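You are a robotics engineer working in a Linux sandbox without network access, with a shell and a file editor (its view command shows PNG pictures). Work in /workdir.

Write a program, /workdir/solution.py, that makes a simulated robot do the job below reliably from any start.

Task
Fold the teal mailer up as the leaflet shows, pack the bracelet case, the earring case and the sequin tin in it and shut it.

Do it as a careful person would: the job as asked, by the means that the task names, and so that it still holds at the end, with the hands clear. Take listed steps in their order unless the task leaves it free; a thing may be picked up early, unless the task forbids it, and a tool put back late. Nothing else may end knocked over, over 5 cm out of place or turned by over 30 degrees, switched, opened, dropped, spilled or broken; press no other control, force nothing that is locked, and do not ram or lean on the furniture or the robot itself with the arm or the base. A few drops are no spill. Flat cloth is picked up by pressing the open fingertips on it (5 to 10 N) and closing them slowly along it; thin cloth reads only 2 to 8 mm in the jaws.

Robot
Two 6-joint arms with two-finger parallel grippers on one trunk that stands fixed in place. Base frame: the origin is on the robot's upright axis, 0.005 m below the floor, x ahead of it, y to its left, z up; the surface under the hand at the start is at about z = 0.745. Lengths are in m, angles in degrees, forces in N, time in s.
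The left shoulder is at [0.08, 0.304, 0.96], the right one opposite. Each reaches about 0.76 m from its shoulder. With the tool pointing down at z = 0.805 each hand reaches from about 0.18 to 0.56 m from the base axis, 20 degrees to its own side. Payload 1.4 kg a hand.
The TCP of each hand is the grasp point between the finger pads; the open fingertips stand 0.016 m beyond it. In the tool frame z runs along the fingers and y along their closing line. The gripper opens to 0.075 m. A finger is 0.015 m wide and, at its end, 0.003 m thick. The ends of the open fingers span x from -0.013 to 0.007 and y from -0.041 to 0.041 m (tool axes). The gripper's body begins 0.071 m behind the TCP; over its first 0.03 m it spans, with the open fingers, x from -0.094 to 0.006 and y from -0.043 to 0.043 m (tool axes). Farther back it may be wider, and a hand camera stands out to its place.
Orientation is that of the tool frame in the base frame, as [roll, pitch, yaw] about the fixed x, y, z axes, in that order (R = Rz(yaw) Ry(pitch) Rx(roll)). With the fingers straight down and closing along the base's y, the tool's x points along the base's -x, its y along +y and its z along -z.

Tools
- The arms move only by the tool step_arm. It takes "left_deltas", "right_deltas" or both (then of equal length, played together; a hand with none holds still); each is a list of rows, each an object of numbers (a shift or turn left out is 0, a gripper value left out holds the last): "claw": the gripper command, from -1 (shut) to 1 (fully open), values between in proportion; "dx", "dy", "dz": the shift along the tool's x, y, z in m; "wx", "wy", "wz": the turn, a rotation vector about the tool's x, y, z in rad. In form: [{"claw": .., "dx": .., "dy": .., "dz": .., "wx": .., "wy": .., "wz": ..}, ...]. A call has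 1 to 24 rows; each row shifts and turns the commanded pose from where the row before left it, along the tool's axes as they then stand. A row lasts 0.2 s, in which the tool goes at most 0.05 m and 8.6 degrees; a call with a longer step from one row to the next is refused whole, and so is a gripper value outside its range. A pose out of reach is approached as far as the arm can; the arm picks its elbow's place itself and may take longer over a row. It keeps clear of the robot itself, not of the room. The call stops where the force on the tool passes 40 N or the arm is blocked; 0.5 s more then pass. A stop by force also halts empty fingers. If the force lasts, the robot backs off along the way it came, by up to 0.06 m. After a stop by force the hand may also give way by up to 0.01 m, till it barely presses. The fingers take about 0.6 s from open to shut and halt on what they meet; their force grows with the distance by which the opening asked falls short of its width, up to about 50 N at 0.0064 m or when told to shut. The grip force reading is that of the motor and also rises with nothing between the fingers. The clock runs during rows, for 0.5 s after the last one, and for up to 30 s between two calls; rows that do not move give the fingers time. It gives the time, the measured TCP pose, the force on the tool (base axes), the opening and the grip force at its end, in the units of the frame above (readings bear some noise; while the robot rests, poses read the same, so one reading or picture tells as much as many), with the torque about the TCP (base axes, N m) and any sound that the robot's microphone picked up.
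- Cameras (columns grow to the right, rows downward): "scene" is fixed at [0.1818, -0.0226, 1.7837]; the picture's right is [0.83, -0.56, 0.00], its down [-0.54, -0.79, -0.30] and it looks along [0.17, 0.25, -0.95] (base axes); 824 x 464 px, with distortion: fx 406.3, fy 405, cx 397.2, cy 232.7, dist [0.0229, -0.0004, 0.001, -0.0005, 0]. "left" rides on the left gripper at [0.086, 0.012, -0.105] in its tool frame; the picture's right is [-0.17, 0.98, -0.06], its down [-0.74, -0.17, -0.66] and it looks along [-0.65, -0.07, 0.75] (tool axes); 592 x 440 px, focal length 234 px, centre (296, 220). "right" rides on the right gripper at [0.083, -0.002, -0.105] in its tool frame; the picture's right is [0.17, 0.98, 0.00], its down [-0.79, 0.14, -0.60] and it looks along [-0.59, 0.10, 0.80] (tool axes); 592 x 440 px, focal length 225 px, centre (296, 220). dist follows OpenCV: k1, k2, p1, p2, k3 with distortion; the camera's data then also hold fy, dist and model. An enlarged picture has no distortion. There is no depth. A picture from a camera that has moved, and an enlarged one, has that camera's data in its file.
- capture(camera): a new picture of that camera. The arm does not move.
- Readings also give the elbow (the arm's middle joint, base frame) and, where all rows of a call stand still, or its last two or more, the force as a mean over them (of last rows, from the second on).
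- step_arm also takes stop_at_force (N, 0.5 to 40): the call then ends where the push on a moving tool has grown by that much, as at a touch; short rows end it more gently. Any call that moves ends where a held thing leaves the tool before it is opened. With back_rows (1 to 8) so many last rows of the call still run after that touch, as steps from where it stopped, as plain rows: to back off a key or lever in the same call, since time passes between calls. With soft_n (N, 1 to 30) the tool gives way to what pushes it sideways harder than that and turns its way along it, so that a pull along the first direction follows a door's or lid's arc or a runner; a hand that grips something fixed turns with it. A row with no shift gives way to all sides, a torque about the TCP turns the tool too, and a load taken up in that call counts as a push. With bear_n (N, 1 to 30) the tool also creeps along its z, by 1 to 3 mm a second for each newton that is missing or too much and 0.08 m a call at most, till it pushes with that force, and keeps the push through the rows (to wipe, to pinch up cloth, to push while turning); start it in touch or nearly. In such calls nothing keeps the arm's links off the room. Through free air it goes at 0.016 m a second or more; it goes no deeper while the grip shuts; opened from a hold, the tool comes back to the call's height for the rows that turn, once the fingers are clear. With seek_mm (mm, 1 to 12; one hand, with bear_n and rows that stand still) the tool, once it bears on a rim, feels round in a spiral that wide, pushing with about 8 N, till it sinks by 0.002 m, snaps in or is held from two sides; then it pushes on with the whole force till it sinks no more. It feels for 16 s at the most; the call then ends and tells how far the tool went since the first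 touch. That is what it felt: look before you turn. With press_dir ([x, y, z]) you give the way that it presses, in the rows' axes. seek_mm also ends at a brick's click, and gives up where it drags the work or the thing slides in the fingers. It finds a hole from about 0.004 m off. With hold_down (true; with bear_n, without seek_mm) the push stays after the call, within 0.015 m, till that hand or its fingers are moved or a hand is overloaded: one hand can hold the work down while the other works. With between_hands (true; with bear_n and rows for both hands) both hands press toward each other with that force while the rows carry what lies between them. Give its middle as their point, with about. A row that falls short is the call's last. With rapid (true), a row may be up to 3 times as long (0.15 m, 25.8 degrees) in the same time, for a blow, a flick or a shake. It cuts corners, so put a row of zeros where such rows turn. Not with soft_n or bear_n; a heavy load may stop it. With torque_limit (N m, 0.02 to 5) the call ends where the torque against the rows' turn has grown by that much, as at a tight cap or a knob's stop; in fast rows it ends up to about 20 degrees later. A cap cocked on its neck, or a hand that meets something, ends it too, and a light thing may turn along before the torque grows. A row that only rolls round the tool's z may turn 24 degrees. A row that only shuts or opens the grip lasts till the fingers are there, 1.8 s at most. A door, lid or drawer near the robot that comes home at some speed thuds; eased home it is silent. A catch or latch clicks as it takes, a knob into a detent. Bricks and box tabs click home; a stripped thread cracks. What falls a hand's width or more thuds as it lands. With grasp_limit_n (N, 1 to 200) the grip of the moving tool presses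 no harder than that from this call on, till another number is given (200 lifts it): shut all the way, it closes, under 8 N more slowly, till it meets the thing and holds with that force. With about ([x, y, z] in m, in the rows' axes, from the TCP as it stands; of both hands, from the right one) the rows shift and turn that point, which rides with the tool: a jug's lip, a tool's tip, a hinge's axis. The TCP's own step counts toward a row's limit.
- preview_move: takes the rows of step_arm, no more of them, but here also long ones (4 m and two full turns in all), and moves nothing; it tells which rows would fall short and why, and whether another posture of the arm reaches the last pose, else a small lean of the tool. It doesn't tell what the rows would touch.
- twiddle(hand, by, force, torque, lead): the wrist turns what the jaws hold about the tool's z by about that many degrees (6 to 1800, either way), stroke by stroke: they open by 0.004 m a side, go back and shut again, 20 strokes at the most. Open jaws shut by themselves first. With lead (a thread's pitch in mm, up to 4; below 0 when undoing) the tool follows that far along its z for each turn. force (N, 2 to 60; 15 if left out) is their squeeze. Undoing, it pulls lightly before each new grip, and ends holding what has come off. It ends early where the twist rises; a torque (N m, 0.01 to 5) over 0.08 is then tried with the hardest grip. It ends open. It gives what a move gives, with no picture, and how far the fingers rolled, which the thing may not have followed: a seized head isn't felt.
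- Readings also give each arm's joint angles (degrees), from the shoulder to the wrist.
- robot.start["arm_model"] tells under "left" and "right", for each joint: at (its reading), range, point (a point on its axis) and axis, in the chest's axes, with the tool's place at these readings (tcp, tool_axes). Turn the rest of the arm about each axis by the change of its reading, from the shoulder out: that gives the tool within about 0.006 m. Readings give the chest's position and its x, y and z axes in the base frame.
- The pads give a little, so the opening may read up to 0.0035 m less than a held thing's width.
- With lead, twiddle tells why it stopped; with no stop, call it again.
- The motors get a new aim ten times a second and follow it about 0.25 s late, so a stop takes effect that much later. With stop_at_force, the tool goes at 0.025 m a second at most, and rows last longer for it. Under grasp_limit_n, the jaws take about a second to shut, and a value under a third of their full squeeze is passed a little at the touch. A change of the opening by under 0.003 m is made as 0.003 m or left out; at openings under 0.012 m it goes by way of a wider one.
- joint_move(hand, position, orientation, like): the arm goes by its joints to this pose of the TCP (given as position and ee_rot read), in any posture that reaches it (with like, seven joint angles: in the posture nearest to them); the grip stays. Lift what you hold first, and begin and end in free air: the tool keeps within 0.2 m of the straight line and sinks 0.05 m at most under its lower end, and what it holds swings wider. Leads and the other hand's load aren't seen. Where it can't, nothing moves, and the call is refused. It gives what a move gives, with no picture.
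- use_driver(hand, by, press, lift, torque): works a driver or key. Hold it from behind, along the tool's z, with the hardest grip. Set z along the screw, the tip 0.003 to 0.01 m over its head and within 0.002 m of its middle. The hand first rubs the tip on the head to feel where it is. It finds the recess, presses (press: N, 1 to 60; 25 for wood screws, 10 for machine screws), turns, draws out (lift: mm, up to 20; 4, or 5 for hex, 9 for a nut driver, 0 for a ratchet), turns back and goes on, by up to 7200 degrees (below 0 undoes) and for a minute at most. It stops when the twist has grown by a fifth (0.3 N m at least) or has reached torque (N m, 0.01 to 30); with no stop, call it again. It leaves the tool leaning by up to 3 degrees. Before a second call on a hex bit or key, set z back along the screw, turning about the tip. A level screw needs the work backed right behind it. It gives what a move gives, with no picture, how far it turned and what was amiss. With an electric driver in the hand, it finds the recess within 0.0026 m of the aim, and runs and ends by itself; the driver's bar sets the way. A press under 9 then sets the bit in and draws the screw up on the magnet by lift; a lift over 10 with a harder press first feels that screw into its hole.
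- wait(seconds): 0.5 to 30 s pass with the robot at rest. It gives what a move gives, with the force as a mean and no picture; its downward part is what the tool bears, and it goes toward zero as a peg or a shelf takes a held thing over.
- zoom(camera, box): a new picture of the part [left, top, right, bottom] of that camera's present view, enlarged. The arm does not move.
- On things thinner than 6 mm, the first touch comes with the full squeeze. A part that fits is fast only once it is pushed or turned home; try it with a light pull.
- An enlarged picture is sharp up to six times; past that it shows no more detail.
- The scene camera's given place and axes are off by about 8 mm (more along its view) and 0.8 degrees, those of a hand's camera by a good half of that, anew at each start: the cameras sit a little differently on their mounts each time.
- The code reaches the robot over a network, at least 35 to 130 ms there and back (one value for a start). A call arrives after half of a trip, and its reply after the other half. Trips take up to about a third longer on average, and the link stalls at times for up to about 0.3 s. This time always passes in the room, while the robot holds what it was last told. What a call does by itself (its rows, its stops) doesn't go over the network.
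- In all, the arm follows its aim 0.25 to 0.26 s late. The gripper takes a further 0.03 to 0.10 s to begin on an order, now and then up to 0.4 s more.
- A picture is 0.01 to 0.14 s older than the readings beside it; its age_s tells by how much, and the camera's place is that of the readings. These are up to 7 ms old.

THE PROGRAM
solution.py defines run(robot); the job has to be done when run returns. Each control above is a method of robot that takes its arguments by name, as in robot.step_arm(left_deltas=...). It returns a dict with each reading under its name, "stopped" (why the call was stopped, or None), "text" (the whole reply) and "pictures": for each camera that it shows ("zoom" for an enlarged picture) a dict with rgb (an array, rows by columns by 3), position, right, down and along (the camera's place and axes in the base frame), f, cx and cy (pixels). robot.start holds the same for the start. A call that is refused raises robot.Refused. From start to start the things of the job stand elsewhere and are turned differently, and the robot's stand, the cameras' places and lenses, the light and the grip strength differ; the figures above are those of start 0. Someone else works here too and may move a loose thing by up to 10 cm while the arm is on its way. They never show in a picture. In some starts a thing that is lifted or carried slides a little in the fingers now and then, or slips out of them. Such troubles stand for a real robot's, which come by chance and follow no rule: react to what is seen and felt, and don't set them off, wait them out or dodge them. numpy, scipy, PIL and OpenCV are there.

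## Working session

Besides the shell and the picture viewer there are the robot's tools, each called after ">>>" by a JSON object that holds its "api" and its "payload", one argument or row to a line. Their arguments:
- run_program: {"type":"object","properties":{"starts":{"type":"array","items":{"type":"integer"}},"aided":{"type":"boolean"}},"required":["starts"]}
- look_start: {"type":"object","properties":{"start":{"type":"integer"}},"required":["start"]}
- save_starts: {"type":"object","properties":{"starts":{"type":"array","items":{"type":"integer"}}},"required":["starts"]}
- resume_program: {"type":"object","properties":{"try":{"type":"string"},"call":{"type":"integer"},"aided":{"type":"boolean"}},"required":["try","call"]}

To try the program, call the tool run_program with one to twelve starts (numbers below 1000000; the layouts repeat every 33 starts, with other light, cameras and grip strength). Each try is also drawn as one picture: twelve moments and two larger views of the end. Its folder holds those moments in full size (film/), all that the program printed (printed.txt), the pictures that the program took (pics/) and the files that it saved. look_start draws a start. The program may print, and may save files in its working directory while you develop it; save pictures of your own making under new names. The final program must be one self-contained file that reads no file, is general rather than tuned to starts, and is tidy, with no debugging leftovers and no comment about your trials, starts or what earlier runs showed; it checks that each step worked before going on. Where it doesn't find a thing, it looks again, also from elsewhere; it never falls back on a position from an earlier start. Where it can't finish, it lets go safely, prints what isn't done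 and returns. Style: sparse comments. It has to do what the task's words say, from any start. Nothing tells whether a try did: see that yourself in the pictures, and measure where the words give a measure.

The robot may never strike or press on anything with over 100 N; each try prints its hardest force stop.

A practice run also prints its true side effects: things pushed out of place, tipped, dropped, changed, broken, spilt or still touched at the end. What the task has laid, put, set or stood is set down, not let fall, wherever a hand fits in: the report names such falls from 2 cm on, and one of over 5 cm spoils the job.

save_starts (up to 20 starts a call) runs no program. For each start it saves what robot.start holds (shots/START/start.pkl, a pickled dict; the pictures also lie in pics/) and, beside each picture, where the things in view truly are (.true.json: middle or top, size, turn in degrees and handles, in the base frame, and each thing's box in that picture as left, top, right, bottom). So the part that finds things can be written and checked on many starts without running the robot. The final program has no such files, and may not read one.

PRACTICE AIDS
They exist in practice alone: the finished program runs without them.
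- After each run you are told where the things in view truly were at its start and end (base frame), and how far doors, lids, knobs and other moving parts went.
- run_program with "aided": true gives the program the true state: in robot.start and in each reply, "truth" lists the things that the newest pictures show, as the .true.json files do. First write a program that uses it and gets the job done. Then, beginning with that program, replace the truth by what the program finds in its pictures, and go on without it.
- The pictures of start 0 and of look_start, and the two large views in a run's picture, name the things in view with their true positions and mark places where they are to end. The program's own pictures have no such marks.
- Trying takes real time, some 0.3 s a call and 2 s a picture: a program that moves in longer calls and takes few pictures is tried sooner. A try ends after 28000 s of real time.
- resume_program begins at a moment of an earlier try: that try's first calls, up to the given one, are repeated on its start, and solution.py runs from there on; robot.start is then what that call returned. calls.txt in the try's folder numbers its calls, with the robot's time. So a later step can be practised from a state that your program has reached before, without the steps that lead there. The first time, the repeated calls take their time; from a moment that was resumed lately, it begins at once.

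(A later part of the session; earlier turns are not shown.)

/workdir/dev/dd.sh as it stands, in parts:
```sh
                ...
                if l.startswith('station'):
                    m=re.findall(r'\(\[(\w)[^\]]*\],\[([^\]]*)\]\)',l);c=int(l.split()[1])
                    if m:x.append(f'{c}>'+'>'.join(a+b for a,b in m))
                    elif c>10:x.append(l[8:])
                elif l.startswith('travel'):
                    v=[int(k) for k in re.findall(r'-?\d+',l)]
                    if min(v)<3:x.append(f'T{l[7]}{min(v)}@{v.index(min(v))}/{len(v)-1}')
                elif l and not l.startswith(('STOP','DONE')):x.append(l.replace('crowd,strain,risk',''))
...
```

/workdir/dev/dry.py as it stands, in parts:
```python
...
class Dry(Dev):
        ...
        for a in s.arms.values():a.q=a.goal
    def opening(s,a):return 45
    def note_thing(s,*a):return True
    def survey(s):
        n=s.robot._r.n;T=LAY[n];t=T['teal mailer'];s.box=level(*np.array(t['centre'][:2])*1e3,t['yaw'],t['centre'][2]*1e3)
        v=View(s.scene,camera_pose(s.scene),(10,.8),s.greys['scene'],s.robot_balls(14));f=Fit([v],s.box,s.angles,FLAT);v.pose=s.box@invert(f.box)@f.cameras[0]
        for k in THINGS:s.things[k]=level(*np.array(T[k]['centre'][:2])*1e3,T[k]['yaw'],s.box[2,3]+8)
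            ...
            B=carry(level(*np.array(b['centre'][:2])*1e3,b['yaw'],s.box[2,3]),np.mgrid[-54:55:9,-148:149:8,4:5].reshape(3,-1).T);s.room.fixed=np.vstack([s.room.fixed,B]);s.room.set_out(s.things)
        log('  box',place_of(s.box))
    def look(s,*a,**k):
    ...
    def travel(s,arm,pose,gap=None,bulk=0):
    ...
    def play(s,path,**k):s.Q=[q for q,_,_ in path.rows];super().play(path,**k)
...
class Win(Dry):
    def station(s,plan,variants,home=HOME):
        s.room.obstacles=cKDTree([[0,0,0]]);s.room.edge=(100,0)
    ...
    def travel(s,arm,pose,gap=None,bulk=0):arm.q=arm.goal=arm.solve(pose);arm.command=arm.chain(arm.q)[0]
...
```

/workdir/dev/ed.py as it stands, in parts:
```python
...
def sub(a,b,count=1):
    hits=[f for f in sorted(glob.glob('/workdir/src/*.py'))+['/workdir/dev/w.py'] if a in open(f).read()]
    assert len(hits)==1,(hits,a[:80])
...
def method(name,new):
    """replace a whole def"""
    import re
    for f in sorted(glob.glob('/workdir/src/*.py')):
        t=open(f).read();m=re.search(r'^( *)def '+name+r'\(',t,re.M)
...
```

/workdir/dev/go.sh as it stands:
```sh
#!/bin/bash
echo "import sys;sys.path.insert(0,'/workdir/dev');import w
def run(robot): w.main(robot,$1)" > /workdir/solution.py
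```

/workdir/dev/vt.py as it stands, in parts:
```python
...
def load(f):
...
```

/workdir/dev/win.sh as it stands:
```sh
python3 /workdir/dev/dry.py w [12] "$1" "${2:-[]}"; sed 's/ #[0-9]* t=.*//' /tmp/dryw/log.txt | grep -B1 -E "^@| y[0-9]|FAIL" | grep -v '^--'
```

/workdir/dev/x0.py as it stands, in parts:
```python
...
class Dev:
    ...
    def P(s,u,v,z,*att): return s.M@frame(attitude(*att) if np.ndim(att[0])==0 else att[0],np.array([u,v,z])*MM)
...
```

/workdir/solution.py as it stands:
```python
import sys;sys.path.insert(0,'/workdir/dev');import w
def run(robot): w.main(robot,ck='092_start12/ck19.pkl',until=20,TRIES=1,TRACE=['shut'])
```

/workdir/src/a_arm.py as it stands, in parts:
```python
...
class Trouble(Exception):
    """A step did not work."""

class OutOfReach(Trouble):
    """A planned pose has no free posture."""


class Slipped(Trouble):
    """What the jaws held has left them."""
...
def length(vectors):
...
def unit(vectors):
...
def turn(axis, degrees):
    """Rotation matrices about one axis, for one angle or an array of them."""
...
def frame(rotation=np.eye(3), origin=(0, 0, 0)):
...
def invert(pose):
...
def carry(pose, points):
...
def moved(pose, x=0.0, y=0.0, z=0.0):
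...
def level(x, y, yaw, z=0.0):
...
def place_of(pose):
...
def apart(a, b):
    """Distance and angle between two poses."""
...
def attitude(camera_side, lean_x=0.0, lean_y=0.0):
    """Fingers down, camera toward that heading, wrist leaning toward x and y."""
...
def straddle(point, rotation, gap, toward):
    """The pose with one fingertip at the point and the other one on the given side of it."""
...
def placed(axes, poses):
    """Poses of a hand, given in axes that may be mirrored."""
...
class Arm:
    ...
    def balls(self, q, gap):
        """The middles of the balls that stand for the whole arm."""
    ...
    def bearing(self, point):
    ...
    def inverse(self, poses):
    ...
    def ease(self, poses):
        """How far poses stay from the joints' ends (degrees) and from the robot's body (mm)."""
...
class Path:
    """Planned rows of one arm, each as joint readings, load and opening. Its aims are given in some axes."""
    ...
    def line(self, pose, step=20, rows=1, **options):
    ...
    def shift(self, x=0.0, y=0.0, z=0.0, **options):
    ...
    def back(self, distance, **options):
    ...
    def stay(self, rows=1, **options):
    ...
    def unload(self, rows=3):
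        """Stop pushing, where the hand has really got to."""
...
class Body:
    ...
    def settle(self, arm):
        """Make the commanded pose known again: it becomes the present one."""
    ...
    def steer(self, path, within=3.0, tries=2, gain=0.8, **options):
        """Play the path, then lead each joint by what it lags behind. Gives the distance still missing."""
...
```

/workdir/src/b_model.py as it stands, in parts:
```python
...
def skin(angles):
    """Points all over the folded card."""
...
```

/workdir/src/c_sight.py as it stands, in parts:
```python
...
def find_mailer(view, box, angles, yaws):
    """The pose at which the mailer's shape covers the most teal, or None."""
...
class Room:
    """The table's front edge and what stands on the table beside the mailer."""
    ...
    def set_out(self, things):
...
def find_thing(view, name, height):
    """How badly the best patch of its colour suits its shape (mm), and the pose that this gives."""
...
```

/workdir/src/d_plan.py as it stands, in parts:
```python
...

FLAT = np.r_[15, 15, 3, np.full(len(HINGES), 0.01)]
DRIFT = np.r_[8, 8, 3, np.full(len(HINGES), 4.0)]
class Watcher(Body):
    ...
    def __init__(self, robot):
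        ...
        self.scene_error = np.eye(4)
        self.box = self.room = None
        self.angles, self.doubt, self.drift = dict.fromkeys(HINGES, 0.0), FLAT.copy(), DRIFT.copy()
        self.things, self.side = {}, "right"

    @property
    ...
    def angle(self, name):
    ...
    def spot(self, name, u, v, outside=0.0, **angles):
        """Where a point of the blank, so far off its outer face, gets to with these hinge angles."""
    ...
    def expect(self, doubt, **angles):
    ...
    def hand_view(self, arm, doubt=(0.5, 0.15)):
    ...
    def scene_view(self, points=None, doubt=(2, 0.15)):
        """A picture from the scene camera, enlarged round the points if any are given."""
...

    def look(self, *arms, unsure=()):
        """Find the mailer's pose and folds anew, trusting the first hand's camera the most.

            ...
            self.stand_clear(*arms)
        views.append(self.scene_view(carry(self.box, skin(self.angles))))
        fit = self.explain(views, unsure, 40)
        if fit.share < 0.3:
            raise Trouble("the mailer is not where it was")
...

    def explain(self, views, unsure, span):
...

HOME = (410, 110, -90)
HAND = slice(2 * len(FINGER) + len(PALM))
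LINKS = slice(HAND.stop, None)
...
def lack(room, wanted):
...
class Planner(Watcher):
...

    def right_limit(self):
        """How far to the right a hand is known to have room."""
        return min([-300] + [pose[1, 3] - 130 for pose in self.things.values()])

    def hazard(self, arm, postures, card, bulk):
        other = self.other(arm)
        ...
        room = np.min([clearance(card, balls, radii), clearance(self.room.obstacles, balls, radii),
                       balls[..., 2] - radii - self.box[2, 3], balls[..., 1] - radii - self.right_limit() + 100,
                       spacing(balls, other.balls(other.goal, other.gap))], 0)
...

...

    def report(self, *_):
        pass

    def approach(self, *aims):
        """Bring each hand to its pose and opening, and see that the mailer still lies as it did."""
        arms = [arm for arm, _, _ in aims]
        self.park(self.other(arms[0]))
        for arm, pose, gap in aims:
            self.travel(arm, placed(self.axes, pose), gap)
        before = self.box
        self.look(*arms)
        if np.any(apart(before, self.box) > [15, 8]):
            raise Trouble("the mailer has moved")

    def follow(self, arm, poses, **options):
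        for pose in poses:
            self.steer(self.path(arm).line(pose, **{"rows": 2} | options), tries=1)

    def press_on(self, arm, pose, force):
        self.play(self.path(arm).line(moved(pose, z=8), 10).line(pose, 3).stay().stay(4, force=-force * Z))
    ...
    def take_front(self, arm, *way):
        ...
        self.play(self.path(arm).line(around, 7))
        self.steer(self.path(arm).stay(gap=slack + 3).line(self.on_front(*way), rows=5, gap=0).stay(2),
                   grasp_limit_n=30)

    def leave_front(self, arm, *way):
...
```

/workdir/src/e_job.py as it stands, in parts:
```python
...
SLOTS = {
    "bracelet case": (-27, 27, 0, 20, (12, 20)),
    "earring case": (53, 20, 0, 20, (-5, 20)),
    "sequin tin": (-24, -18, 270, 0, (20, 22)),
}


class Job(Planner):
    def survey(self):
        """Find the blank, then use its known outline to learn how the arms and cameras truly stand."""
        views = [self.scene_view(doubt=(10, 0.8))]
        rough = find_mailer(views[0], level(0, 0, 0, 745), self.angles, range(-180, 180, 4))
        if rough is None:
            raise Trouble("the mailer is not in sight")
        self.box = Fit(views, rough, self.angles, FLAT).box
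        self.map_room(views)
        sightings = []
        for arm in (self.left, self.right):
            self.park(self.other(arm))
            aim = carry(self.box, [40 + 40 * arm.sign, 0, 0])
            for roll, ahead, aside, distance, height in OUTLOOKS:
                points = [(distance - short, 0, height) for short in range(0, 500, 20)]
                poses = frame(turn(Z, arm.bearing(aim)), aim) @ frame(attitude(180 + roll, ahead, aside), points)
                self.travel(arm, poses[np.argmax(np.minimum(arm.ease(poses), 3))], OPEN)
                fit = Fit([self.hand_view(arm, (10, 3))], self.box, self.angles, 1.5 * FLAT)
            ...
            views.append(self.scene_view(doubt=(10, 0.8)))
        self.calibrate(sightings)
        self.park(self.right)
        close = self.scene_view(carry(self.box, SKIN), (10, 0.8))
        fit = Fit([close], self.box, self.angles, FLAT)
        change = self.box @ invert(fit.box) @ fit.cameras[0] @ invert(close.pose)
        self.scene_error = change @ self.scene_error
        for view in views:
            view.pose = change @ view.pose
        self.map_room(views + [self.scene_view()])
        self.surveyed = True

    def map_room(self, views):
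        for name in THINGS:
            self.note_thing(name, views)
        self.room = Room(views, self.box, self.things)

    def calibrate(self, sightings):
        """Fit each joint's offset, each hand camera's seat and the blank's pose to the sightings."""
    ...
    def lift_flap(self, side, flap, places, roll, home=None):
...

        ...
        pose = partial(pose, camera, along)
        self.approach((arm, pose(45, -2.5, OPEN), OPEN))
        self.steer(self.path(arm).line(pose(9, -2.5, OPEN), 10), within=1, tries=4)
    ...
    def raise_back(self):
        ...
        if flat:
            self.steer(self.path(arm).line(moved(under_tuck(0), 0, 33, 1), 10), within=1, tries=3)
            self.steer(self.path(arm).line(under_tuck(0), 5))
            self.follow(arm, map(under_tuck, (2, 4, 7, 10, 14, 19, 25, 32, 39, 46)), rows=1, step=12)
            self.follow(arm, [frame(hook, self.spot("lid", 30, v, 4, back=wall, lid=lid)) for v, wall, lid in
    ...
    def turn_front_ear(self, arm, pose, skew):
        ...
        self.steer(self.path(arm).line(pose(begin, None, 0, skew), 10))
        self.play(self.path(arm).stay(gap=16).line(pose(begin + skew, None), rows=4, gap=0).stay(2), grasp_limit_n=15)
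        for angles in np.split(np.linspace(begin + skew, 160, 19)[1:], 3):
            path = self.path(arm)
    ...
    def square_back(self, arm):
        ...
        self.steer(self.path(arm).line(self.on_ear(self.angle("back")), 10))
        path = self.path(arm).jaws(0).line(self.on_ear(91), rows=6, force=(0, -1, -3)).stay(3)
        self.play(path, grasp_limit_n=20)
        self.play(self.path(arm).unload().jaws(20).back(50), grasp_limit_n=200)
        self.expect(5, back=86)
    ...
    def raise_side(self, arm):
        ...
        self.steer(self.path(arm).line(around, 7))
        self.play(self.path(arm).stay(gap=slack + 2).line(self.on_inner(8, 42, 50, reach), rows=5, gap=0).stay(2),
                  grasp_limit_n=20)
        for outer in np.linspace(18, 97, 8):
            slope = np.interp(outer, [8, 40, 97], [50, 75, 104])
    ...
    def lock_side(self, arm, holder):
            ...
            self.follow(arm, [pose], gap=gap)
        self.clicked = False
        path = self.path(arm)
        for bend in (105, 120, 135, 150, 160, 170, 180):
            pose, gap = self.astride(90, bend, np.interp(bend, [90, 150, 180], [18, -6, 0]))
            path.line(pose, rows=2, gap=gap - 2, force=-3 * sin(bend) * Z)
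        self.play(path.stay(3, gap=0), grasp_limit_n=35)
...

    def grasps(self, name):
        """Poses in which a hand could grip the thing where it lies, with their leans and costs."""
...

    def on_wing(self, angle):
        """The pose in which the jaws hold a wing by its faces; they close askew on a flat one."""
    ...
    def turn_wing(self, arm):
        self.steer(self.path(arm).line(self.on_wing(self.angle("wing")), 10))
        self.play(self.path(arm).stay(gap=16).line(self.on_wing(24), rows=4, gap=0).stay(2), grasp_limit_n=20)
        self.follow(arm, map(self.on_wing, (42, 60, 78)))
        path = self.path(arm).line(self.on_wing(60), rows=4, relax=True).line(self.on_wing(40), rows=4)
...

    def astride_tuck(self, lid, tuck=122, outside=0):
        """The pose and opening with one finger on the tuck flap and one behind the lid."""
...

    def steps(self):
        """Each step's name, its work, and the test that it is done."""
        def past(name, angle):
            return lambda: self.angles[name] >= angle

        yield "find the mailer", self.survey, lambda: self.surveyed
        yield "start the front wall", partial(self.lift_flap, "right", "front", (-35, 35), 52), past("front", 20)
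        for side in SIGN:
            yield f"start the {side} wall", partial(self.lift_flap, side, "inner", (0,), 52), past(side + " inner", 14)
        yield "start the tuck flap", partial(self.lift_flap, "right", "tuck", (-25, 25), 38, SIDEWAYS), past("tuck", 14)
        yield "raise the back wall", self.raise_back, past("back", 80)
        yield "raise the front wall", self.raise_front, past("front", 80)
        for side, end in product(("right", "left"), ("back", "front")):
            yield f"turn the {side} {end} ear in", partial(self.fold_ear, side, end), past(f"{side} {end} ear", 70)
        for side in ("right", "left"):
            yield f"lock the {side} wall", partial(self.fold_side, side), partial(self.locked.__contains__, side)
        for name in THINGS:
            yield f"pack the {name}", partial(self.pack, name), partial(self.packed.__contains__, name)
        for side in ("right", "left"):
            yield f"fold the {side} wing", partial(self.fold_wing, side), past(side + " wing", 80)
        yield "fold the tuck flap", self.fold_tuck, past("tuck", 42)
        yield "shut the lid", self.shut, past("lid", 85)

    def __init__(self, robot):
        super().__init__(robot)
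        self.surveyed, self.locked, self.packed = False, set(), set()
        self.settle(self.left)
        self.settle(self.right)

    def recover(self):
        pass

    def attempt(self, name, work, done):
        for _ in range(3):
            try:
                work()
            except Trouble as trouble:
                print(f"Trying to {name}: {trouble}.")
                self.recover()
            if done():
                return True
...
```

```bash
cd /workdir && cat > /tmp/q.py <<'EOF'
import json,glob,numpy as np
for n in(4,37,70,13,46,79,25,58,12,45):
    T={}
    for f in glob.glob(f'shots/{n}/pics/*.true.json'):
        d=json.load(open(f));d=d if isinstance(d,list) else d.get('things') or list(d.values())[0]
        for t in d:T[t['name']]=t
    print(n,*['%s %d,%d,%d t%s|'%(k[:4],*np.array(T[k]['centre'][:2])*1e3,T[k]['yaw'],T[k].get('tilt')) for k in('teal mailer','bracelet case','earring case','sequin tin','order board') if k in T])
EOF
python3 /tmp/q.py
```

```text
4 teal 431,388,-49 t0| brac 592,-25,-60 t0| earr 513,22,76 t0| sequ 443,87,46 t0|
37 teal 431,388,-49 t0| brac 592,-25,-60 t0| earr 513,22,76 t0| sequ 443,87,46 t0|
70 teal 431,388,-49 t0| brac 592,-25,-60 t0| earr 513,22,76 t0| sequ 443,87,46 t0|
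13 teal 471,214,-88 t0| brac 507,-190,101 t0| earr 616,-161,-46 t0| sequ 683,-96,-139 t0| orde 581,-158,113 t0|
46 teal 471,214,-88 t0| brac 507,-190,101 t0| earr 616,-161,-46 t0| sequ 683,-96,-139 t0|
79 teal 471,214,-88 t0| brac 507,-190,101 t0| earr 616,-161,-46 t0| sequ 683,-96,-139 t0|
25 teal 413,279,-125 t0| brac 558,-40,-39 t0| earr 465,-18,59 t0| sequ 369,-36,58 t0| orde 478,-32,-96 t0|
58 teal 413,279,-125 t0| brac 558,-40,-39 t0| earr 465,-18,59 t0| sequ 369,-36,58 t0| orde 478,-32,-96 t0|
12 teal 400,95,-98 t0| brac 498,-207,96 t0| earr 388,-193,134 t0| sequ 317,-218,-92 t0| orde 418,-208,-89 t0|
45 teal 400,95,-98 t0| brac 498,-207,96 t0| earr 388,-193,134 t0| sequ 317,-218,-92 t0| orde 418,-208,-89 t0|
```

```bash
cd /workdir
cat > /tmp/p.py <<'EOF'
import sys;sys.path.insert(0,'dev')
from ed import *
method('solve','''
    def eased(self, pose):
        """The pose, leant about the fingertips as far as it takes to bring it within reach."""
        aside = unit(np.cross(Z, pose[:3, 3] - self.points[0]))
        leans = np.arange(-20, 21)
        poses = frame(turn(aside, leans) @ pose[:3, :3], pose[:3, 3])
        return poses[np.argmax(np.minimum(self.ease(poses), 0) - np.abs(leans) / 4)]

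    def solve(self, pose):
        """Joint readings at which the fingertips truly have this pose, or nearly so at a joint's end."""
        if self.ease(pose) < 0:
            pose = self.eased(pose)
            if self.ease(pose) < -8:
                raise Trouble(f"the {self.name} hand cannot reach {pose[:3, 3].round().tolist()}")
        q = wanted = self.inverse(pose)
        for _ in range(2):
            q = q + wanted - self.inverse(self.tip(q))
        return np.clip(q, *self.limits.T)
''')
sub('''class OutOfReach(Trouble):
    """A planned pose has no free posture."""


''','')
# looking
sub('def look(self, *arms, unsure=()):','def look(self, *arms, unsure=(), around=0):')
sub('''        views.append(self.scene_view(carry(self.box, skin(self.angles))))
        fit = self.explain(views, unsure, 40)
''','''        area = carry(self.box, skin(self.angles))[:, None] + around * COMPASS[::3]
        views.append(self.scene_view(area.reshape(-1, 3)))
        fit = self.explain(views, unsure, 90 if around else 40)
''')
sub('''    def follow(self, arm, poses''','''    def clamp(self, path, force):
        """Play a path, shut the jaws, and make sure that they hold card."""
        self.play(path.jaws(0), grasp_limit_n=force)
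        if self.opening(path.arm) > 5:
            self.play(Path(path.arm).stay(5))
        if not 1 < self.opening(path.arm) < 8:
            raise Trouble("the jaws missed the card")

    def follow(self, arm, poses''')
sub('''        self.steer(self.path(arm).stay(gap=slack + 3).line(self.on_front(*way), rows=5, gap=0).stay(2),
                   grasp_limit_n=30)
''','''        self.clamp(self.path(arm).stay(gap=slack + 3).line(self.on_front(*way), rows=5, gap=0), 30)
''')
sub('''        self.play(self.path(arm).stay(gap=16).line(pose(begin + skew, None), rows=4, gap=0).stay(2), grasp_limit_n=15)
''','''        self.clamp(self.path(arm).stay(gap=16).line(pose(begin + skew, None), rows=4, gap=0), 15)
''')
sub('''        path = self.path(arm).jaws(0).line(self.on_ear(91), rows=6, force=(0, -1, -3)).stay(3)
        self.play(path, grasp_limit_n=20)
''','''        self.clamp(self.path(arm), 20)
        self.play(self.path(arm).line(self.on_ear(91), rows=6, force=(0, -1, -3)).stay(3))
''')
sub('''        self.play(self.path(arm).stay(gap=slack + 2).line(self.on_inner(8, 42, 50, reach), rows=5, gap=0).stay(2),
                  grasp_limit_n=20)
''','''        self.clamp(self.path(arm).stay(gap=slack + 2).line(self.on_inner(8, 42, 50, reach), rows=5, gap=0), 20)
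''')
sub('''tries=3)
        self.play(self.path(arm).jaws(0))
''','''tries=3)
        self.clamp(self.path(arm), 200)
''')
sub('''        self.play(self.path(arm).stay(gap=16).line(self.on_wing(24), rows=4, gap=0).stay(2), grasp_limit_n=20)
''','''        self.clamp(self.path(arm).stay(gap=16).line(self.on_wing(24), rows=4, gap=0), 20)
''')
method('astride_tuck','''
    def astride_tuck(self, lid, tuck=TUCKED, outside=0):
        """The pose and opening with one finger on the tuck flap and one behind the lid."""
        point = self.spot("tuck", 20, 289, 1.5 + outside, tuck=tuck, lid=lid)
        hinge = self.spot("lid", 20, 243.9, HALF_CARD, lid=lid) - point
        lean = turn(X, max(18, lid + tuck / 2 - 92))
        _, jaws, up = lean.T
        normal = turn(X, self.angle("back") + lid) @ Z
        gap = max(hinge @ jaws, hinge @ normal / (jaws @ normal) if hinge @ up > 0 else 0)
        gap += np.interp(tuck, [100, TUCKED], [14, 0])
        return straddle(point, lean @ attitude(0), gap, Y), gap
''')
method('shut','''
    def on_lid(self, lid, lean, gap):
        """The pose with the rear fingertip on the lid."""
        return straddle(self.spot("lid", 20, 200, HALF_CARD, lid=lid), turn(X, lean) @ attitude(0), gap, -Y)

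    def shut(self):
        """Swing the lid down with the tuck flap pinched in, let the flap out behind the front wall, and press."""
        inside = self.angle("lid") > 60 and self.angle("tuck") > 80

        def entry():
            if inside:
                return moved(self.on_lid(self.angle("lid"), 0, 68), z=40), 68
            return self.astride_tuck(self.angle("lid"), self.angle("tuck"), 18)

        def plan(arm):
            return {arm: [entry()[0], *(self.astride_tuck(lid)[0] for lid in (5, 40, 70)), self.on_lid(90, 0, 68)]}

        arm, = self.station(plan, [(0, side, arm) for side, arm in self.arms.items()])
        self.approach((arm, *entry()))
        pose, gap = entry()
        self.steer(self.path(arm).line(pose, gap=gap), within=1.5)
        if not inside:
            self.tuck_in(arm)
        self.play(self.path(arm).line(self.on_lid(90, 0, 68), rows=8).stay(4, force=-9 * Z).stay(2))
        self.play(self.path(arm).unload().back(12, rows=8).shift(z=80))
        self.expect(10, lid=89, tuck=88)
        self.look(arm, unsure=["lid"])

    def tuck_in(self, arm):
        begin = self.angle("lid"), self.angle("tuck")
        pinched = np.clip(50, begin[0], begin[0] + 12), TUCKED
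        for angles in np.vstack([np.linspace(begin, pinched, 5)[1:], np.linspace(pinched, (70, TUCKED), 8)[1:]]):
            pose, gap = self.astride_tuck(*angles)
            self.steer(self.path(arm).line(pose, rows=3, gap=gap, force=-3 * Z), tries=1, gain=0.5)
        path = self.path(arm)
        for lid, lean, gap in ((70, 30, gap), (70, 22, gap), (71, 14, gap + 4), (73, 7, gap + 10), (76, 0, 68)):
            path.line(self.on_lid(lid, lean, gap), rows=3, gap=gap)
        self.play(path)
''')
t=open('src/e_job.py').read()
a=t.index('    def grasps(');b=t.index('    def on_wing(')
t=t[:a]+'''    def seek(self, name):
        """Look for a thing from above, and then with the hands' cameras from several places."""
        self.stand_clear()
        near = self.things.get(name, self.box)[:3, 3]
        if self.note_thing(name, [self.scene_view(near + 170 * COMPASS)]) or self.note_thing(name, [self.scene_view()]):
            return
        for x, y in sorted(product((330, 470), range(-300, 401, 175)), key=lambda place: length(place - near[:2])):
            arm = self.left if y > 0 else self.right
            point = np.array([x, y, self.box[2, 3] + 200])
            self.park(self.other(arm))
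            with suppress(Trouble):
                self.travel(arm, frame(turn(Z, arm.bearing(point)) @ attitude(180, -15), point))
                if self.note_thing(name, [self.hand_view(arm)]):
                    return
        raise Trouble(f"the {name} is not in sight")

    def lies_inside(self, name):
        return np.all(np.abs(carry(invert(self.box), self.things[name][:3, 3])[:2]) < [90, 60])

    def grasp(self, arm, name):
        """The best way to grip a thing where it lies: its cost, the pose in the thing's axes, and the lean."""
        _, width, period, _ = THINGS[name]
        span = SLOTS[name][-1]
        yaws, leans = (values.ravel() for values in np.meshgrid(range(0, 360, period), range(-40, 41, 4)))
        grips = frame(turn(Z, yaws) @ turn(Y, leans) @ attitude(0), np.outer(2.5 + 7 * np.abs(sin(leans)), Z))
        poses = self.things[name] @ grips
        near = [carry(pose, rim(other)) for other, pose in self.things.items() if other != name]
        tall = self.room.fixed[self.room.fixed[:, 2] > self.box[2, 3] + 15]
        obstacles = cKDTree(np.vstack([*near, tall, carry(self.box, skin(self.angles))]))
        room = clearance(obstacles, arm.balls(arm.inverse(poses), width + SPARE), RADII).min(-1)
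        cost = (lack(arm.ease(poses), 3) + lack(arm.ease(moved(poses, z=70)), 3) / 20 + lack(room, 8) / 2
                + (leans - np.clip(leans, *span)) ** 2 / 20 + np.abs(leans - 15) / 50)
        best = cost.argmin()
        return cost[best], grips[best], leans[best]

    def slot(self, name, lean):
        """The hand's pose when a thing, gripped at that lean, touches the mailer's floor."""
        long, width, *_ = THINGS[name]
        u, v, camera, tilt, span = SLOTS[name]
        slant = abs(lean - np.clip(lean, *span))
        height = 4.5 + width / 2 * sin(tilt) + min(long / 2 * sin(slant), 8)
        return frame(turn(X, tilt) @ turn(Z, camera) @ attitude(0, np.clip(lean, *span)), (u, v, height))

    def pack(self, name):
        """Put a thing in its place. The hand that packs the first thing packs them all."""
        def plan(arm):
            slot = self.slot(name, self.grasp(arm, name)[2])
            return {arm: [slot, moved(slot, z=60)]}

        def cost(arm):
            return sum(self.grasp(arm, thing)[0] for thing in self.things) if not self.packed else 0

        self.seek(name)
        if not self.lies_inside(name):
            arms = [self.packer] if self.packer and self.packed else self.arms.values()
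            least = min(map(cost, arms))
            self.packer, = self.station(plan, [(cost(arm) - least, arm.name, arm) for arm in arms])
            self.bring(self.packer, name)
            self.look(self.packer)
            self.stand_clear(self.packer)
            area = np.vstack([pose[:3, 3] + 170 * COMPASS for pose in (self.box, self.things[name])])
            if self.note_thing(name, [self.scene_view(area)]) and not self.lies_inside(name):
                raise Trouble(f"the {name} is not in the mailer")
        self.packed.add(name)
        del self.things[name]
        self.room.set_out(self.things)

    def bring(self, arm, name):
        pose, lean = self.pick_up(arm, name)
        slot = self.slot(name, lean)
        try:
            self.play(Path(arm).line(moved(pose, z=70), 12))
            self.travel(arm, placed(self.axes, moved(slot, z=85)), bulk=25)
            self.confirm(arm)
            self.check_grip(arm, name)
            self.set_down(arm, name, placed(self.axes, slot))
        except Trouble:
            if arm.gap == 0:
                self.check_grip(arm, name)
                self.play(Path(arm).shift(z=max(0, pose[2, 3] + 85 - arm.tip()[2, 3])))
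                self.travel(arm, moved(pose, z=70), bulk=25)
                self.set_down(arm, name, pose)
            raise

    def pick_up(self, arm, name):
        """Grip a thing, feeling with the fingertips whether it lies on the board or on the table."""
        self.park(self.other(arm))
        self.travel(arm, moved(self.things[name] @ self.grasp(arm, name)[1], z=70), THINGS[name][1] + SPARE)
        if not self.note_thing(name, [self.hand_view(arm)]):
            raise Trouble(f"the {name} is not in sight")
        _, grip, lean = self.grasp(arm, name)
        pose = self.things[name] @ grip
        self.travel(arm, moved(pose, z=60))
        self.steer(Path(arm).line(moved(pose, z=25), 12), within=1.5, tries=3)
        view = self.hand_view(arm)

        def over_thing(support):
            if not self.note_thing(name, [view], support) or length((self.things[name] - pose)[:2, 3]) > 15:
                raise Trouble(f"the {name} has moved")
            return frame(pose[:3, :3], carry(self.things[name], grip[:3, 3]))

        pose = over_thing(BOARD)
        self.play(Path(arm).line(moved(pose, z=20)).line(moved(pose, z=-BOARD - 3), 4).stay(3, force=-3 * Z))
        above = (arm.tip() - pose)[2, 3]
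        if above > 7:
            raise Trouble(f"the fingers do not get round the {name}")
        if above < -7:
            pose = over_thing(0)
        self.steer(Path(arm).line(pose, rows=3, force=0 * Z), within=2)
        self.play(Path(arm).jaws(0).stay(2), grasp_limit_n=12)
        self.check_grip(arm, name)
        return pose, lean

    def check_grip(self, arm, name):
        if abs(self.opening(arm) - THINGS[name][1]) > 6:
            raise Trouble(f"the {name} is not in the jaws")

    def set_down(self, arm, name, pose):
        self.steer(Path(arm).line(moved(pose, z=70)), within=1.5)
        self.steer(Path(arm).line(moved(pose, z=20), 10), within=1.5)
        self.play(Path(arm).line(pose, 4).stay(2))
        self.play(Path(arm).jaws(THINGS[name][1] + 8))
        self.play(Path(arm).back(14, step=5).shift(z=75, step=12), grasp_limit_n=200)

'''+t[b:]
a=t.index('    def steps(')
t=t[:a]+'''    def steps(self):
        """Each step's name, its work, the test that it is done, and the hinges that it turns."""
        def folding(name, hinge, angle, work, *arguments):
            return name, partial(work, *arguments), lambda: self.angles[hinge] >= angle, [hinge]

        yield "find the mailer", self.survey, lambda: self.surveyed, []
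        yield folding("start the front wall", "front", 20, self.lift_flap, "right", "front", (-35, 35), 52)
        for side in SIGN:
            yield folding(f"start the {side} wall", side + " inner", 14, self.lift_flap, side, "inner", (0,), 52)
        yield folding("start the tuck flap", "tuck", 14, self.lift_flap, "right", "tuck", (-25, 25), 38, SIDEWAYS)
        yield folding("raise the back wall", "back", 80, self.raise_back)
        yield folding("raise the front wall", "front", 80, self.raise_front)
        for side, end in product(("right", "left"), ("back", "front")):
            yield folding(f"turn the {side} {end} ear in", f"{side} {end} ear", 70, self.fold_ear, side, end)
        for side in ("right", "left"):
            yield (f"lock the {side} wall", partial(self.fold_side, side), lambda side=side: side in self.locked,
                   [side + " outer", side + " inner"])
        for name in THINGS:
            yield f"pack the {name}", partial(self.pack, name), lambda name=name: name in self.packed, []
        for side in ("right", "left"):
            yield folding(f"fold the {side} wing", side + " wing", 84, self.fold_wing, side)
        yield folding("fold the tuck flap", "tuck", 42, self.fold_tuck)
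        yield folding("shut the lid", "lid", 83, self.shut)

    def let_go(self):
        """Open the jaws a little, draw the hands back and park them."""
        for arm in self.arms.values():
            with suppress(Trouble):
                gap = np.clip(self.opening(arm) + 12, arm.gap, OPEN)
                self.play(Path(arm).unload().jaws(gap), grasp_limit_n=200)
                if length((arm.tip() - self.rest(arm))[:3, 3]) > 50:
                    self.play(Path(arm).back(25, step=8).shift(z=50))
        for arm in self.arms.values():
            with suppress(Trouble):
                self.park(arm)

    def recover(self, hinges):
        self.let_go()
        if self.surveyed:
            self.doubt = np.maximum(self.doubt, 2.5 * self.drift)
            with suppress(Trouble):
                self.look(unsure=hinges, around=130)

    def attempt(self, name, work, done, hinges):
        for _ in range(5):
            if done():
                break
            try:
                work()
            except Trouble as trouble:
                print(f"While trying to {name}: {trouble}.")
                self.recover(hinges)
        return done()


def run(robot):
    job = Job(robot)
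    steps = list(job.steps())
    while steps and job.attempt(*steps[0]):
        steps.pop(0)
    job.let_go()
    print("Not done: " + ", ".join(name for name, *_ in steps) + "." if steps else "The mailer is packed and shut.")
'''
open('src/e_job.py','w').write(t)
sub('''class Job(Planner):
''','''class Job(Planner):
    def __init__(self, robot):
        super().__init__(robot)
        self.surveyed, self.locked, self.packed = False, set(), set()
        self.packer = self.stance = None

''')
sub('''        self.clicked = False

    def other''','''        self.clicked = False
        self.settle(self.left)
        self.settle(self.right)

    def other''')
sub('''        self.box = self.room = None
''','''        self.box, self.room = level(*HOME, TABLE), None
''')
sub('''FLAT = np.r_[15''','''TABLE = 745
HOME = (410, 110, -90)
FLAT = np.r_[15''')
sub('''HOME = (410, 110, -90)
HAND =''','''HAND =''')
method('park','''
    def rest(self, arm):
        point = np.array([290, 560 if arm is self.left else max(self.right_limit, -450), self.box[2, 3] + 235])
        return frame(attitude(arm.bearing(point) + 180), point)

    def park(self, arm):
        if apart(arm.tip(arm.goal), self.rest(arm))[0] > 20:
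            self.travel(arm, self.rest(arm))
''')
sub('''    def right_limit(self):
        """How far to the right a hand is known to have room."""
        return min([-300] + [pose[1, 3] - 130 for pose in self.things.values()])

''','')
sub('self.right_limit() + 100','self.right_limit + 100')
sub('''        self.things, self.side = {}, "right"
''','''        self.things, self.side, self.right_limit = {}, "right", -300
''')
sub('''        self.room = Room(views, self.box, self.things)
''','''        self.room = Room(views, self.box, self.things)
        self.right_limit = min([-300] + [pose[1, 3] - 130 for pose in self.things.values()])
''')
method('approach','''
    def approach(self, *aims):
        """Bring each hand to its pose and opening."""
        arms = [arm for arm, _, _ in aims]
        self.park(self.other(arms[0]))
        for arm, pose, gap in aims:
            self.travel(arm, placed(self.axes, pose), gap)
        self.confirm(*arms)

    def confirm(self, *arms):
        """See that the mailer still lies as it did."""
        before = self.box
        self.look(*arms)
        if np.any(apart(before, self.box) > [15, 8]):
            raise Trouble("the mailer has moved")
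''')
method('note_thing','''
    def note_thing(self, name, views, support=BOARD):
        error, pose = min((find_thing(view, name, self.box[2, 3] - HALF_CARD + support) for view in views),
                          key=lambda found: found[0])
        if error < 4.5:
            self.things[name] = pose
        return error < 4.5
''')
sub('''        views = [self.scene_view(doubt=(10, 0.8))]
        rough = find_mailer(views[0], level(0, 0, 0, 745), self.angles, range(-180, 180, 4))
        if rough is None:
            raise Trouble("the mailer is not in sight")
        self.box = Fit(views, rough, self.angles, FLAT).box
        self.map_room(views)
''','''        views = [self.scene_view(doubt=(10, 0.8))]
        try:
            self.box = self.find_blank(views[0])
        finally:
            self.map_room(views)
''')
sub('''        self.calibrate(sightings)
        self.park(self.right)
        close = self.scene_view(carry(self.box, SKIN), (10, 0.8))
''','''        self.park(self.right)
        views.append(self.scene_view(doubt=(10, 0.8)))
        if np.any(apart(self.box, self.find_blank(views[-1])) > [10, 3]):
            raise Trouble("the mailer has moved")
        self.calibrate(sightings)
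        close = self.scene_view(carry(self.box, SKIN), (10, 0.8))
''')
sub('''        self.map_room(views + [self.scene_view()])
        self.surveyed = True
''','''        self.map_room(views)
        self.surveyed = True

    def find_blank(self, view):
        rough = find_mailer(view, self.box, self.angles, range(-180, 180, 4))
        if rough is None:
            raise Trouble("the mailer is not in sight")
        return Fit([view], rough, self.angles, FLAT).box
''')
sub('''"bracelet case": (-27, 27, 0, 20, (12, 20)),
    "earring case": (53, 20, 0, 20, (-5, 20)),
    "sequin tin": (-24, -18, 270, 0, (20, 22)),
}''','''"bracelet case": (-27, 25, 0, 20, (12, 20)),
    "earring case": (53, 16, 0, 20, (-5, 24)),
    "sequin tin": (-24, -21, 270, 0, (20, 22)),
}
SPARE = 22
TUCKED = 120''')
# dev wrapper
sub('''    def note_thing(s,name,views):
        ok=super().note_thing(name,views);''','''    def note_thing(s,name,views,*a):
        ok=super().note_thing(name,views,*a);''')
sub('''    def attempt(s,name,work,done):
        if not s.TRIES:return super().attempt(name,work,done)''','''    def attempt(s,name,work,done,hinges):
        if not s.TRIES:return super().attempt(name,work,done,hinges)''')
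sub('''    def recover(s):
        if s.STOP:raise
        super().recover()''','''    def recover(s,h):
        e=sys.exc_info()[1]
        if s.STOP:raise
        log('  TROUBLE',repr(e),'<'.join(f'{f.name}:{f.lineno}' for f in traceback.extract_tb(e.__traceback__)[::-1][:5]));super().recover(h)''')
sub('for i,(name,work,done) in list','for i,(name,*rest) in list')
sub('try:ok=job.attempt(name,work,done)','try:ok=job.attempt(name,*rest)')
sub('''        if not hasattr(job,'drift'):''','''        for k,v in dict(packer=None,right_limit=-348).items():job.__dict__.setdefault(k,v)
        if not hasattr(job,'drift'):''')
EOF
python3 /tmp/p.py && python3 - <<'EOF'
t=open('/workdir/dev/dry.py').read()
t=t.replace("    def opening(s,a):return 45\n","    def opening(s,a):return 45 if 13<=s.step<=15 and a is s.packer and s.picking else 2.6 if a.gap==0 else a.gap\n    picking=False;step=0\n    def bring(s,arm,name):\n        s.picking=True;log('  grasp',arm.name[0],'%d,%d'%s.grasp(arm,name)[::2]);super().bring(arm,name);s.things[name]=s.box;s.picking=False\n")
t=t.replace("        log('  box',place_of(s.box))","        s.right_limit=min([-300]+list(P[:,1]-130));log('  box',place_of(s.box).astype(int))")
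open('/workdir/dev/dry.py','w').write(t)
EOF
time bash dev/dd.sh "[12,4,13]" "[0,25,22]"
```

```text
start 12  [0] box [400 95 -98] [3] 75 R [R,-90,0,38] -> 5 ([R,[45,0,0]],[406,118,-108]) [4] 102 R [L,90,-25,38] -> 6 ([L,[-25,180,0]],[362,193,2]) [6] 17 R [R,50] -> 5 ([L,[-45,180,0]],[434,117,-92]) [8] 134 R [70,40] -> 6 ([L,[-45,180,0]],[457,70,-45]) [9] 96 R [50,0] -> 4 ([L,[-45,180,0]],[394,125,-89]) [11] 11 R [32] -> 5 ([L,[-45,180,0]],[423,136,-82]) [13] FAIL KeyError(zoom) scene_view:71<scene_view:26<seek:402<pack:450<pack:66<attempt:712 

start 4  [0] box [431 388 -49] [1] TR-12@0/2 [3] 94 R [L,-90,0,52] -> 4 ([L,[25,180,0]],[392,402,-53]) [4] 97 R [R,90,-25,38] -> 4 ([L,[-25,180,0]],[375,252,-4]) [5] 392 R [L] -> 5 ([R,[-45,180,0]],[367,277,15]) [6] 134 R [R,50] -> 7 ([R,[-45,180,0]],[448,254,-25]) TL-4@21/21 [7] 194 R [70,0] -> 36 ([L,[45,180,0]],[393,252,-127]) 11 R [50,0] -> 8 ([L,[-45,0,0]],[406,227,-135]) [8] 1727 R [50,0] -> 160 ([L,[45,180,12]],[351,48,-87]) ([R,[-45,0,0]],[456,-130,-40]) 25 R [70,0]  [ 0 1 20] r: l: edge38@[0] [9] 133 R [50,0] -> 54 ([R,[-45,180,0]],[400,-123,-53]) 41 L [50,0]  [ 9 0 28] l: room-0@[1,0] r: [10] 1594 R [50,14] -> 64 ([R,[45,0,0]],[316,80,-83]) ([L,[45,180,0]],[391,285,-113]) [11] 607 R [10] -> 112 ([L,[45,180,-12]],[311,45,-93]) ([R,[-45,0,0]],[391,-193,-73]) 12 R [32] TR-242@8/8 TR-202@12/12 [12] 354 R [10] -> 68 ([L,[-45,180,-12]],[359,281,-89]) TL1@35/35 [13] FAIL KeyError(zoom) scene_view:71<scene_view:26<seek:402<pack:450<pack:66<attempt:712 

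start 13  [0] box [471 214 -88] [1] 25>L397,154,-88 [2] 56 R [L,-90,0,52] -> 5 ([L,[45,180,0]],[415,152,-89]) [3] 275 R [L,-90,0,52] -> 4 ([L,[25,180,0]],[417,199,-92]) [4] 100 R [R,-90,25,38] -> 8 ([L,[25,180,-12]],[426,167,-8]) TL-6@18/18 [5] 400 R [L] -> 4 ([R,[-45,180,0]],[482,144,8]) [6] 308 R [R,50] -> 8 ([R,[-45,180,0]],[465,129,-40]) ([L,[-45,180,0]],[447,114,-88]) TL-1@37/37 TR-4@14/14 [7] 120 R [70,0] -> 4 ([L,[-45,180,0]],[439,195,-89]) [8] 172 R [50,40] -> 7 ([L,[-45,180,0]],[478,139,-64]) [9] 120 R [70,0] -> 4 ([L,[-45,180,0]],[459,118,-85]) [11] 68 R [32] -> 38 ([L,[-45,180,0]],[440,105,-83]) 34 R [32]  [ 0 0 33] r: room-1@[5,26] l: TR0@22/22 [12] 44 R [32] -> 34 ([L,[-45,180,0]],[464,110,-93]) 18 L [20]  [ 0 0 18] l: card-9@[0,0] r: [13] FAIL KeyError(zoom) scene_view:71<scene_view:26<seek:402<pack:450<pack:66<attempt:712 

start 0  [0] box [313 252 -47] [2] 767 R [L,-90,0,52] -> 5 ([L,[45,180,12]],[340,364,-57]) [4] 97 R [L,-90,25,38] -> 8 ([L,[45,180,0]],[357,268,-26]) ([R,[25,180,0]],[373,172,3]) [6] 328 R [R,50] -> 6 ([R,[25,180,0]],[451,229,-44]) TL-4@26/26 [7] 132 R [70,0] -> 6 ([L,[-45,180,0]],[360,277,-96]) TL0@0/8 [8] 799 R [50,40] -> 12 ([L,[-45,180,0]],[420,211,-41]) [9] 102 R [50,0] -> 7 ([L,[-45,180,0]],[387,271,-73]) [11] 106 R [20] -> 25 ([L,[-45,180,0]],[380,219,-45]) 15 R [32]  [6 0 5] r: room8@[2,11] l: [12] 1478 R [10] -> 5 ([L,[-45,180,0]],[425,145,-92]) [13] FAIL KeyError(zoom) scene_view:71<scene_view:26<seek:402<pack:450<pack:66<attempt:712 

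start 25  [0] box [ 413 279 -125] [4] 105 R [L,90,-25,38] -> 56 ([L,[45,0,-24]],[401,304,-62]) ([L,[-25,180,-12]],[389,170,0]) [6] 234 R [R,50] -> 6 ([R,[-45,180,0]],[449,209,-35]) TL-4@30/30 [7] 144 R [70,0] -> 6 ([L,[-45,180,0]],[361,281,-91]) TL0@0/10 [8] 559 R [50,40] -> 18 ([L,[-45,180,0]],[376,244,-55]) [9] 234 R [70,0] -> 7 ([L,[-45,180,0]],[333,282,-81]) [10] 59 R [70,40] -> 5 ([L,[-45,180,0]],[380,291,-92]) [11] 123 R [32] -> 63 ([L,[-45,180,0]],[335,254,-59]) 54 R [32]  [ 5 16 29] r: room-0@[2,14] l: ease-0@[1] [12] 495 R [10] -> 5 ([L,[-45,180,0]],[416,156,-91]) [13] FAIL KeyError(zoom) scene_view:71<scene_view:26<seek:402<pack:450<pack:66<attempt:712 

start 22  [0] box [ 428 252 -101] [4] 101 R [R,-90,25,38] -> 5 ([L,[-45,180,0]],[372,193,2]) [6] 119 R [R,50] -> 6 ([R,[25,180,0]],[498,193,-48]) TL-3@22/22 [7] 131 R [70,0] -> 5 ([L,[-45,180,0]],[403,227,-91]) TL0@0/8 [8] 357 R [50,40] -> 8 ([L,[-45,180,0]],[387,210,-55]) [9] 111 R [70,0] -> 5 ([L,[-45,180,0]],[393,233,-75]) [11] 136 R [32] -> 8 ([L,[-45,180,0]],[382,240,-54]) [12] 1344 R [32] -> 5 ([L,[-45,180,0]],[410,118,-91]) [13] FAIL KeyError(zoom) scene_view:71<scene_view:26<seek:402<pack:450<pack:66<attempt:712 

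real	2m40.193s
user	4m50.126s
sys	0m7.894s
```

```bash
cd /workdir && cat > /tmp/p.py <<'EOF'
import sys;sys.path.insert(0,'dev')
from ed import *
t=open('dev/w.py').read()
a=t.index('    def report(');b=t.index('    def station(')
t=t[:a]+'''    def report(s,staying,best,stages,arguments):
        f=lambda A:','.join(str(getattr(a,'name',[a])[0]) for a in A if np.ndim(a)==0 and not callable(a))
        if stages:log('  station %.0f>%.0f'%(staying,best),*[g.args[0].name[0].upper()+'%d,%d,%d'%tuple(place_of(g.args[-1][-1])) for g in stages])
        else:log('  station %.0f'%staying,s.side[0],f(arguments))
'''+t[b:]
open('dev/w.py','w').write(t)
t=open('dev/dry.py').read()
t=t.replace("    def note_thing(s,*a):return True\n","    def note_thing(s,*a):return True\n    def scene_view(s,*a):pass\n    hand_view=scene_view\n")
open('dev/dry.py','w').write(t)
t=open('dev/dd.sh').read()
a=t.index("                    m=re.findall");b=t.index("                elif l.startswith('travel')")
t=t[:a]+"""                    if '>' in l:
                        if V or int(l.split()[1].split('>')[1])>20:x.append(l[8:])
                    elif int(l.split()[1])>15:x.append(l[8:])
"""+t[b:]
t=t.replace("import re\n","import re,os;V=os.environ.get('V')\n").replace("if min(v)<3:","if min(v)<-6:")
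open('dev/dd.sh','w').write(t)
EOF
python3 /tmp/p.py; cat > dev/all.sh <<'EOF'
cd /workdir; bash dev/dd.sh "range(0,33,2)" "range(1,33,2)" | grep . | sed -E 's/\[0\] box \[[^]]*\]//; s/  +/ /g' | sort -k2 -n > /tmp/all.txt
EOF
time timeout 570 bash dev/dd.sh "[12,4]" "[0,25]"; (bash dev/all.sh >/dev/null 2>&1 &)
```

```text
start 12  [0] box [400 95 -98] [13] grasp r 0,16 [14] grasp r 0,16 [15] grasp r 0,20 

start 4  [0] box [431 388 -49] [1] TR-12@0/2 [7] 194>36 L393,252,-127 [8] 1727>160 L351,48,-87 R456,-130,-40 25 r 70,0  [ 0 1 20] r: l: edge38@[0] [9] 133>54 R400,-123,-53 41 l 50,0  [ 9 0 28] l: room-0@[1,0] r: [10] 1594>64 R316,80,-83 L391,285,-113 [11] 607>112 L311,45,-93 R391,-193,-73 TR-242@8/8 TR-202@12/12 [12] 354>68 L359,281,-89 [13] grasp l 13,36 [14] grasp l 0,16 [15] grasp l 0,20 [16] 627>69 L330,194,-65 35 r  [29 4 0] r: ease3@[6] l: 

start 0  [0] box [313 252 -47] [11] 106>25 L380,219,-45  [6 0 5] r: room8@[2,11] l: [13] grasp l 7,32 [14] grasp l 0,20 [15] grasp l 0,20 

start 25  [0] box [ 413 279 -125] [4] 105>56 L401,304,-62 L389,170,0 [11] 123>63 L335,254,-59 54 r 32  [ 5 16 29] r: room-0@[2,14] l: ease-0@[1] [13] grasp l 102,28 [14] grasp l 9,24 [15] grasp l 0,20 

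real	2m30.198s
user	4m27.413s
sys	0m8.458s
```

```bash
cd /workdir && bash dev/go.sh "STOP=False"
```

```text
(no output)
```

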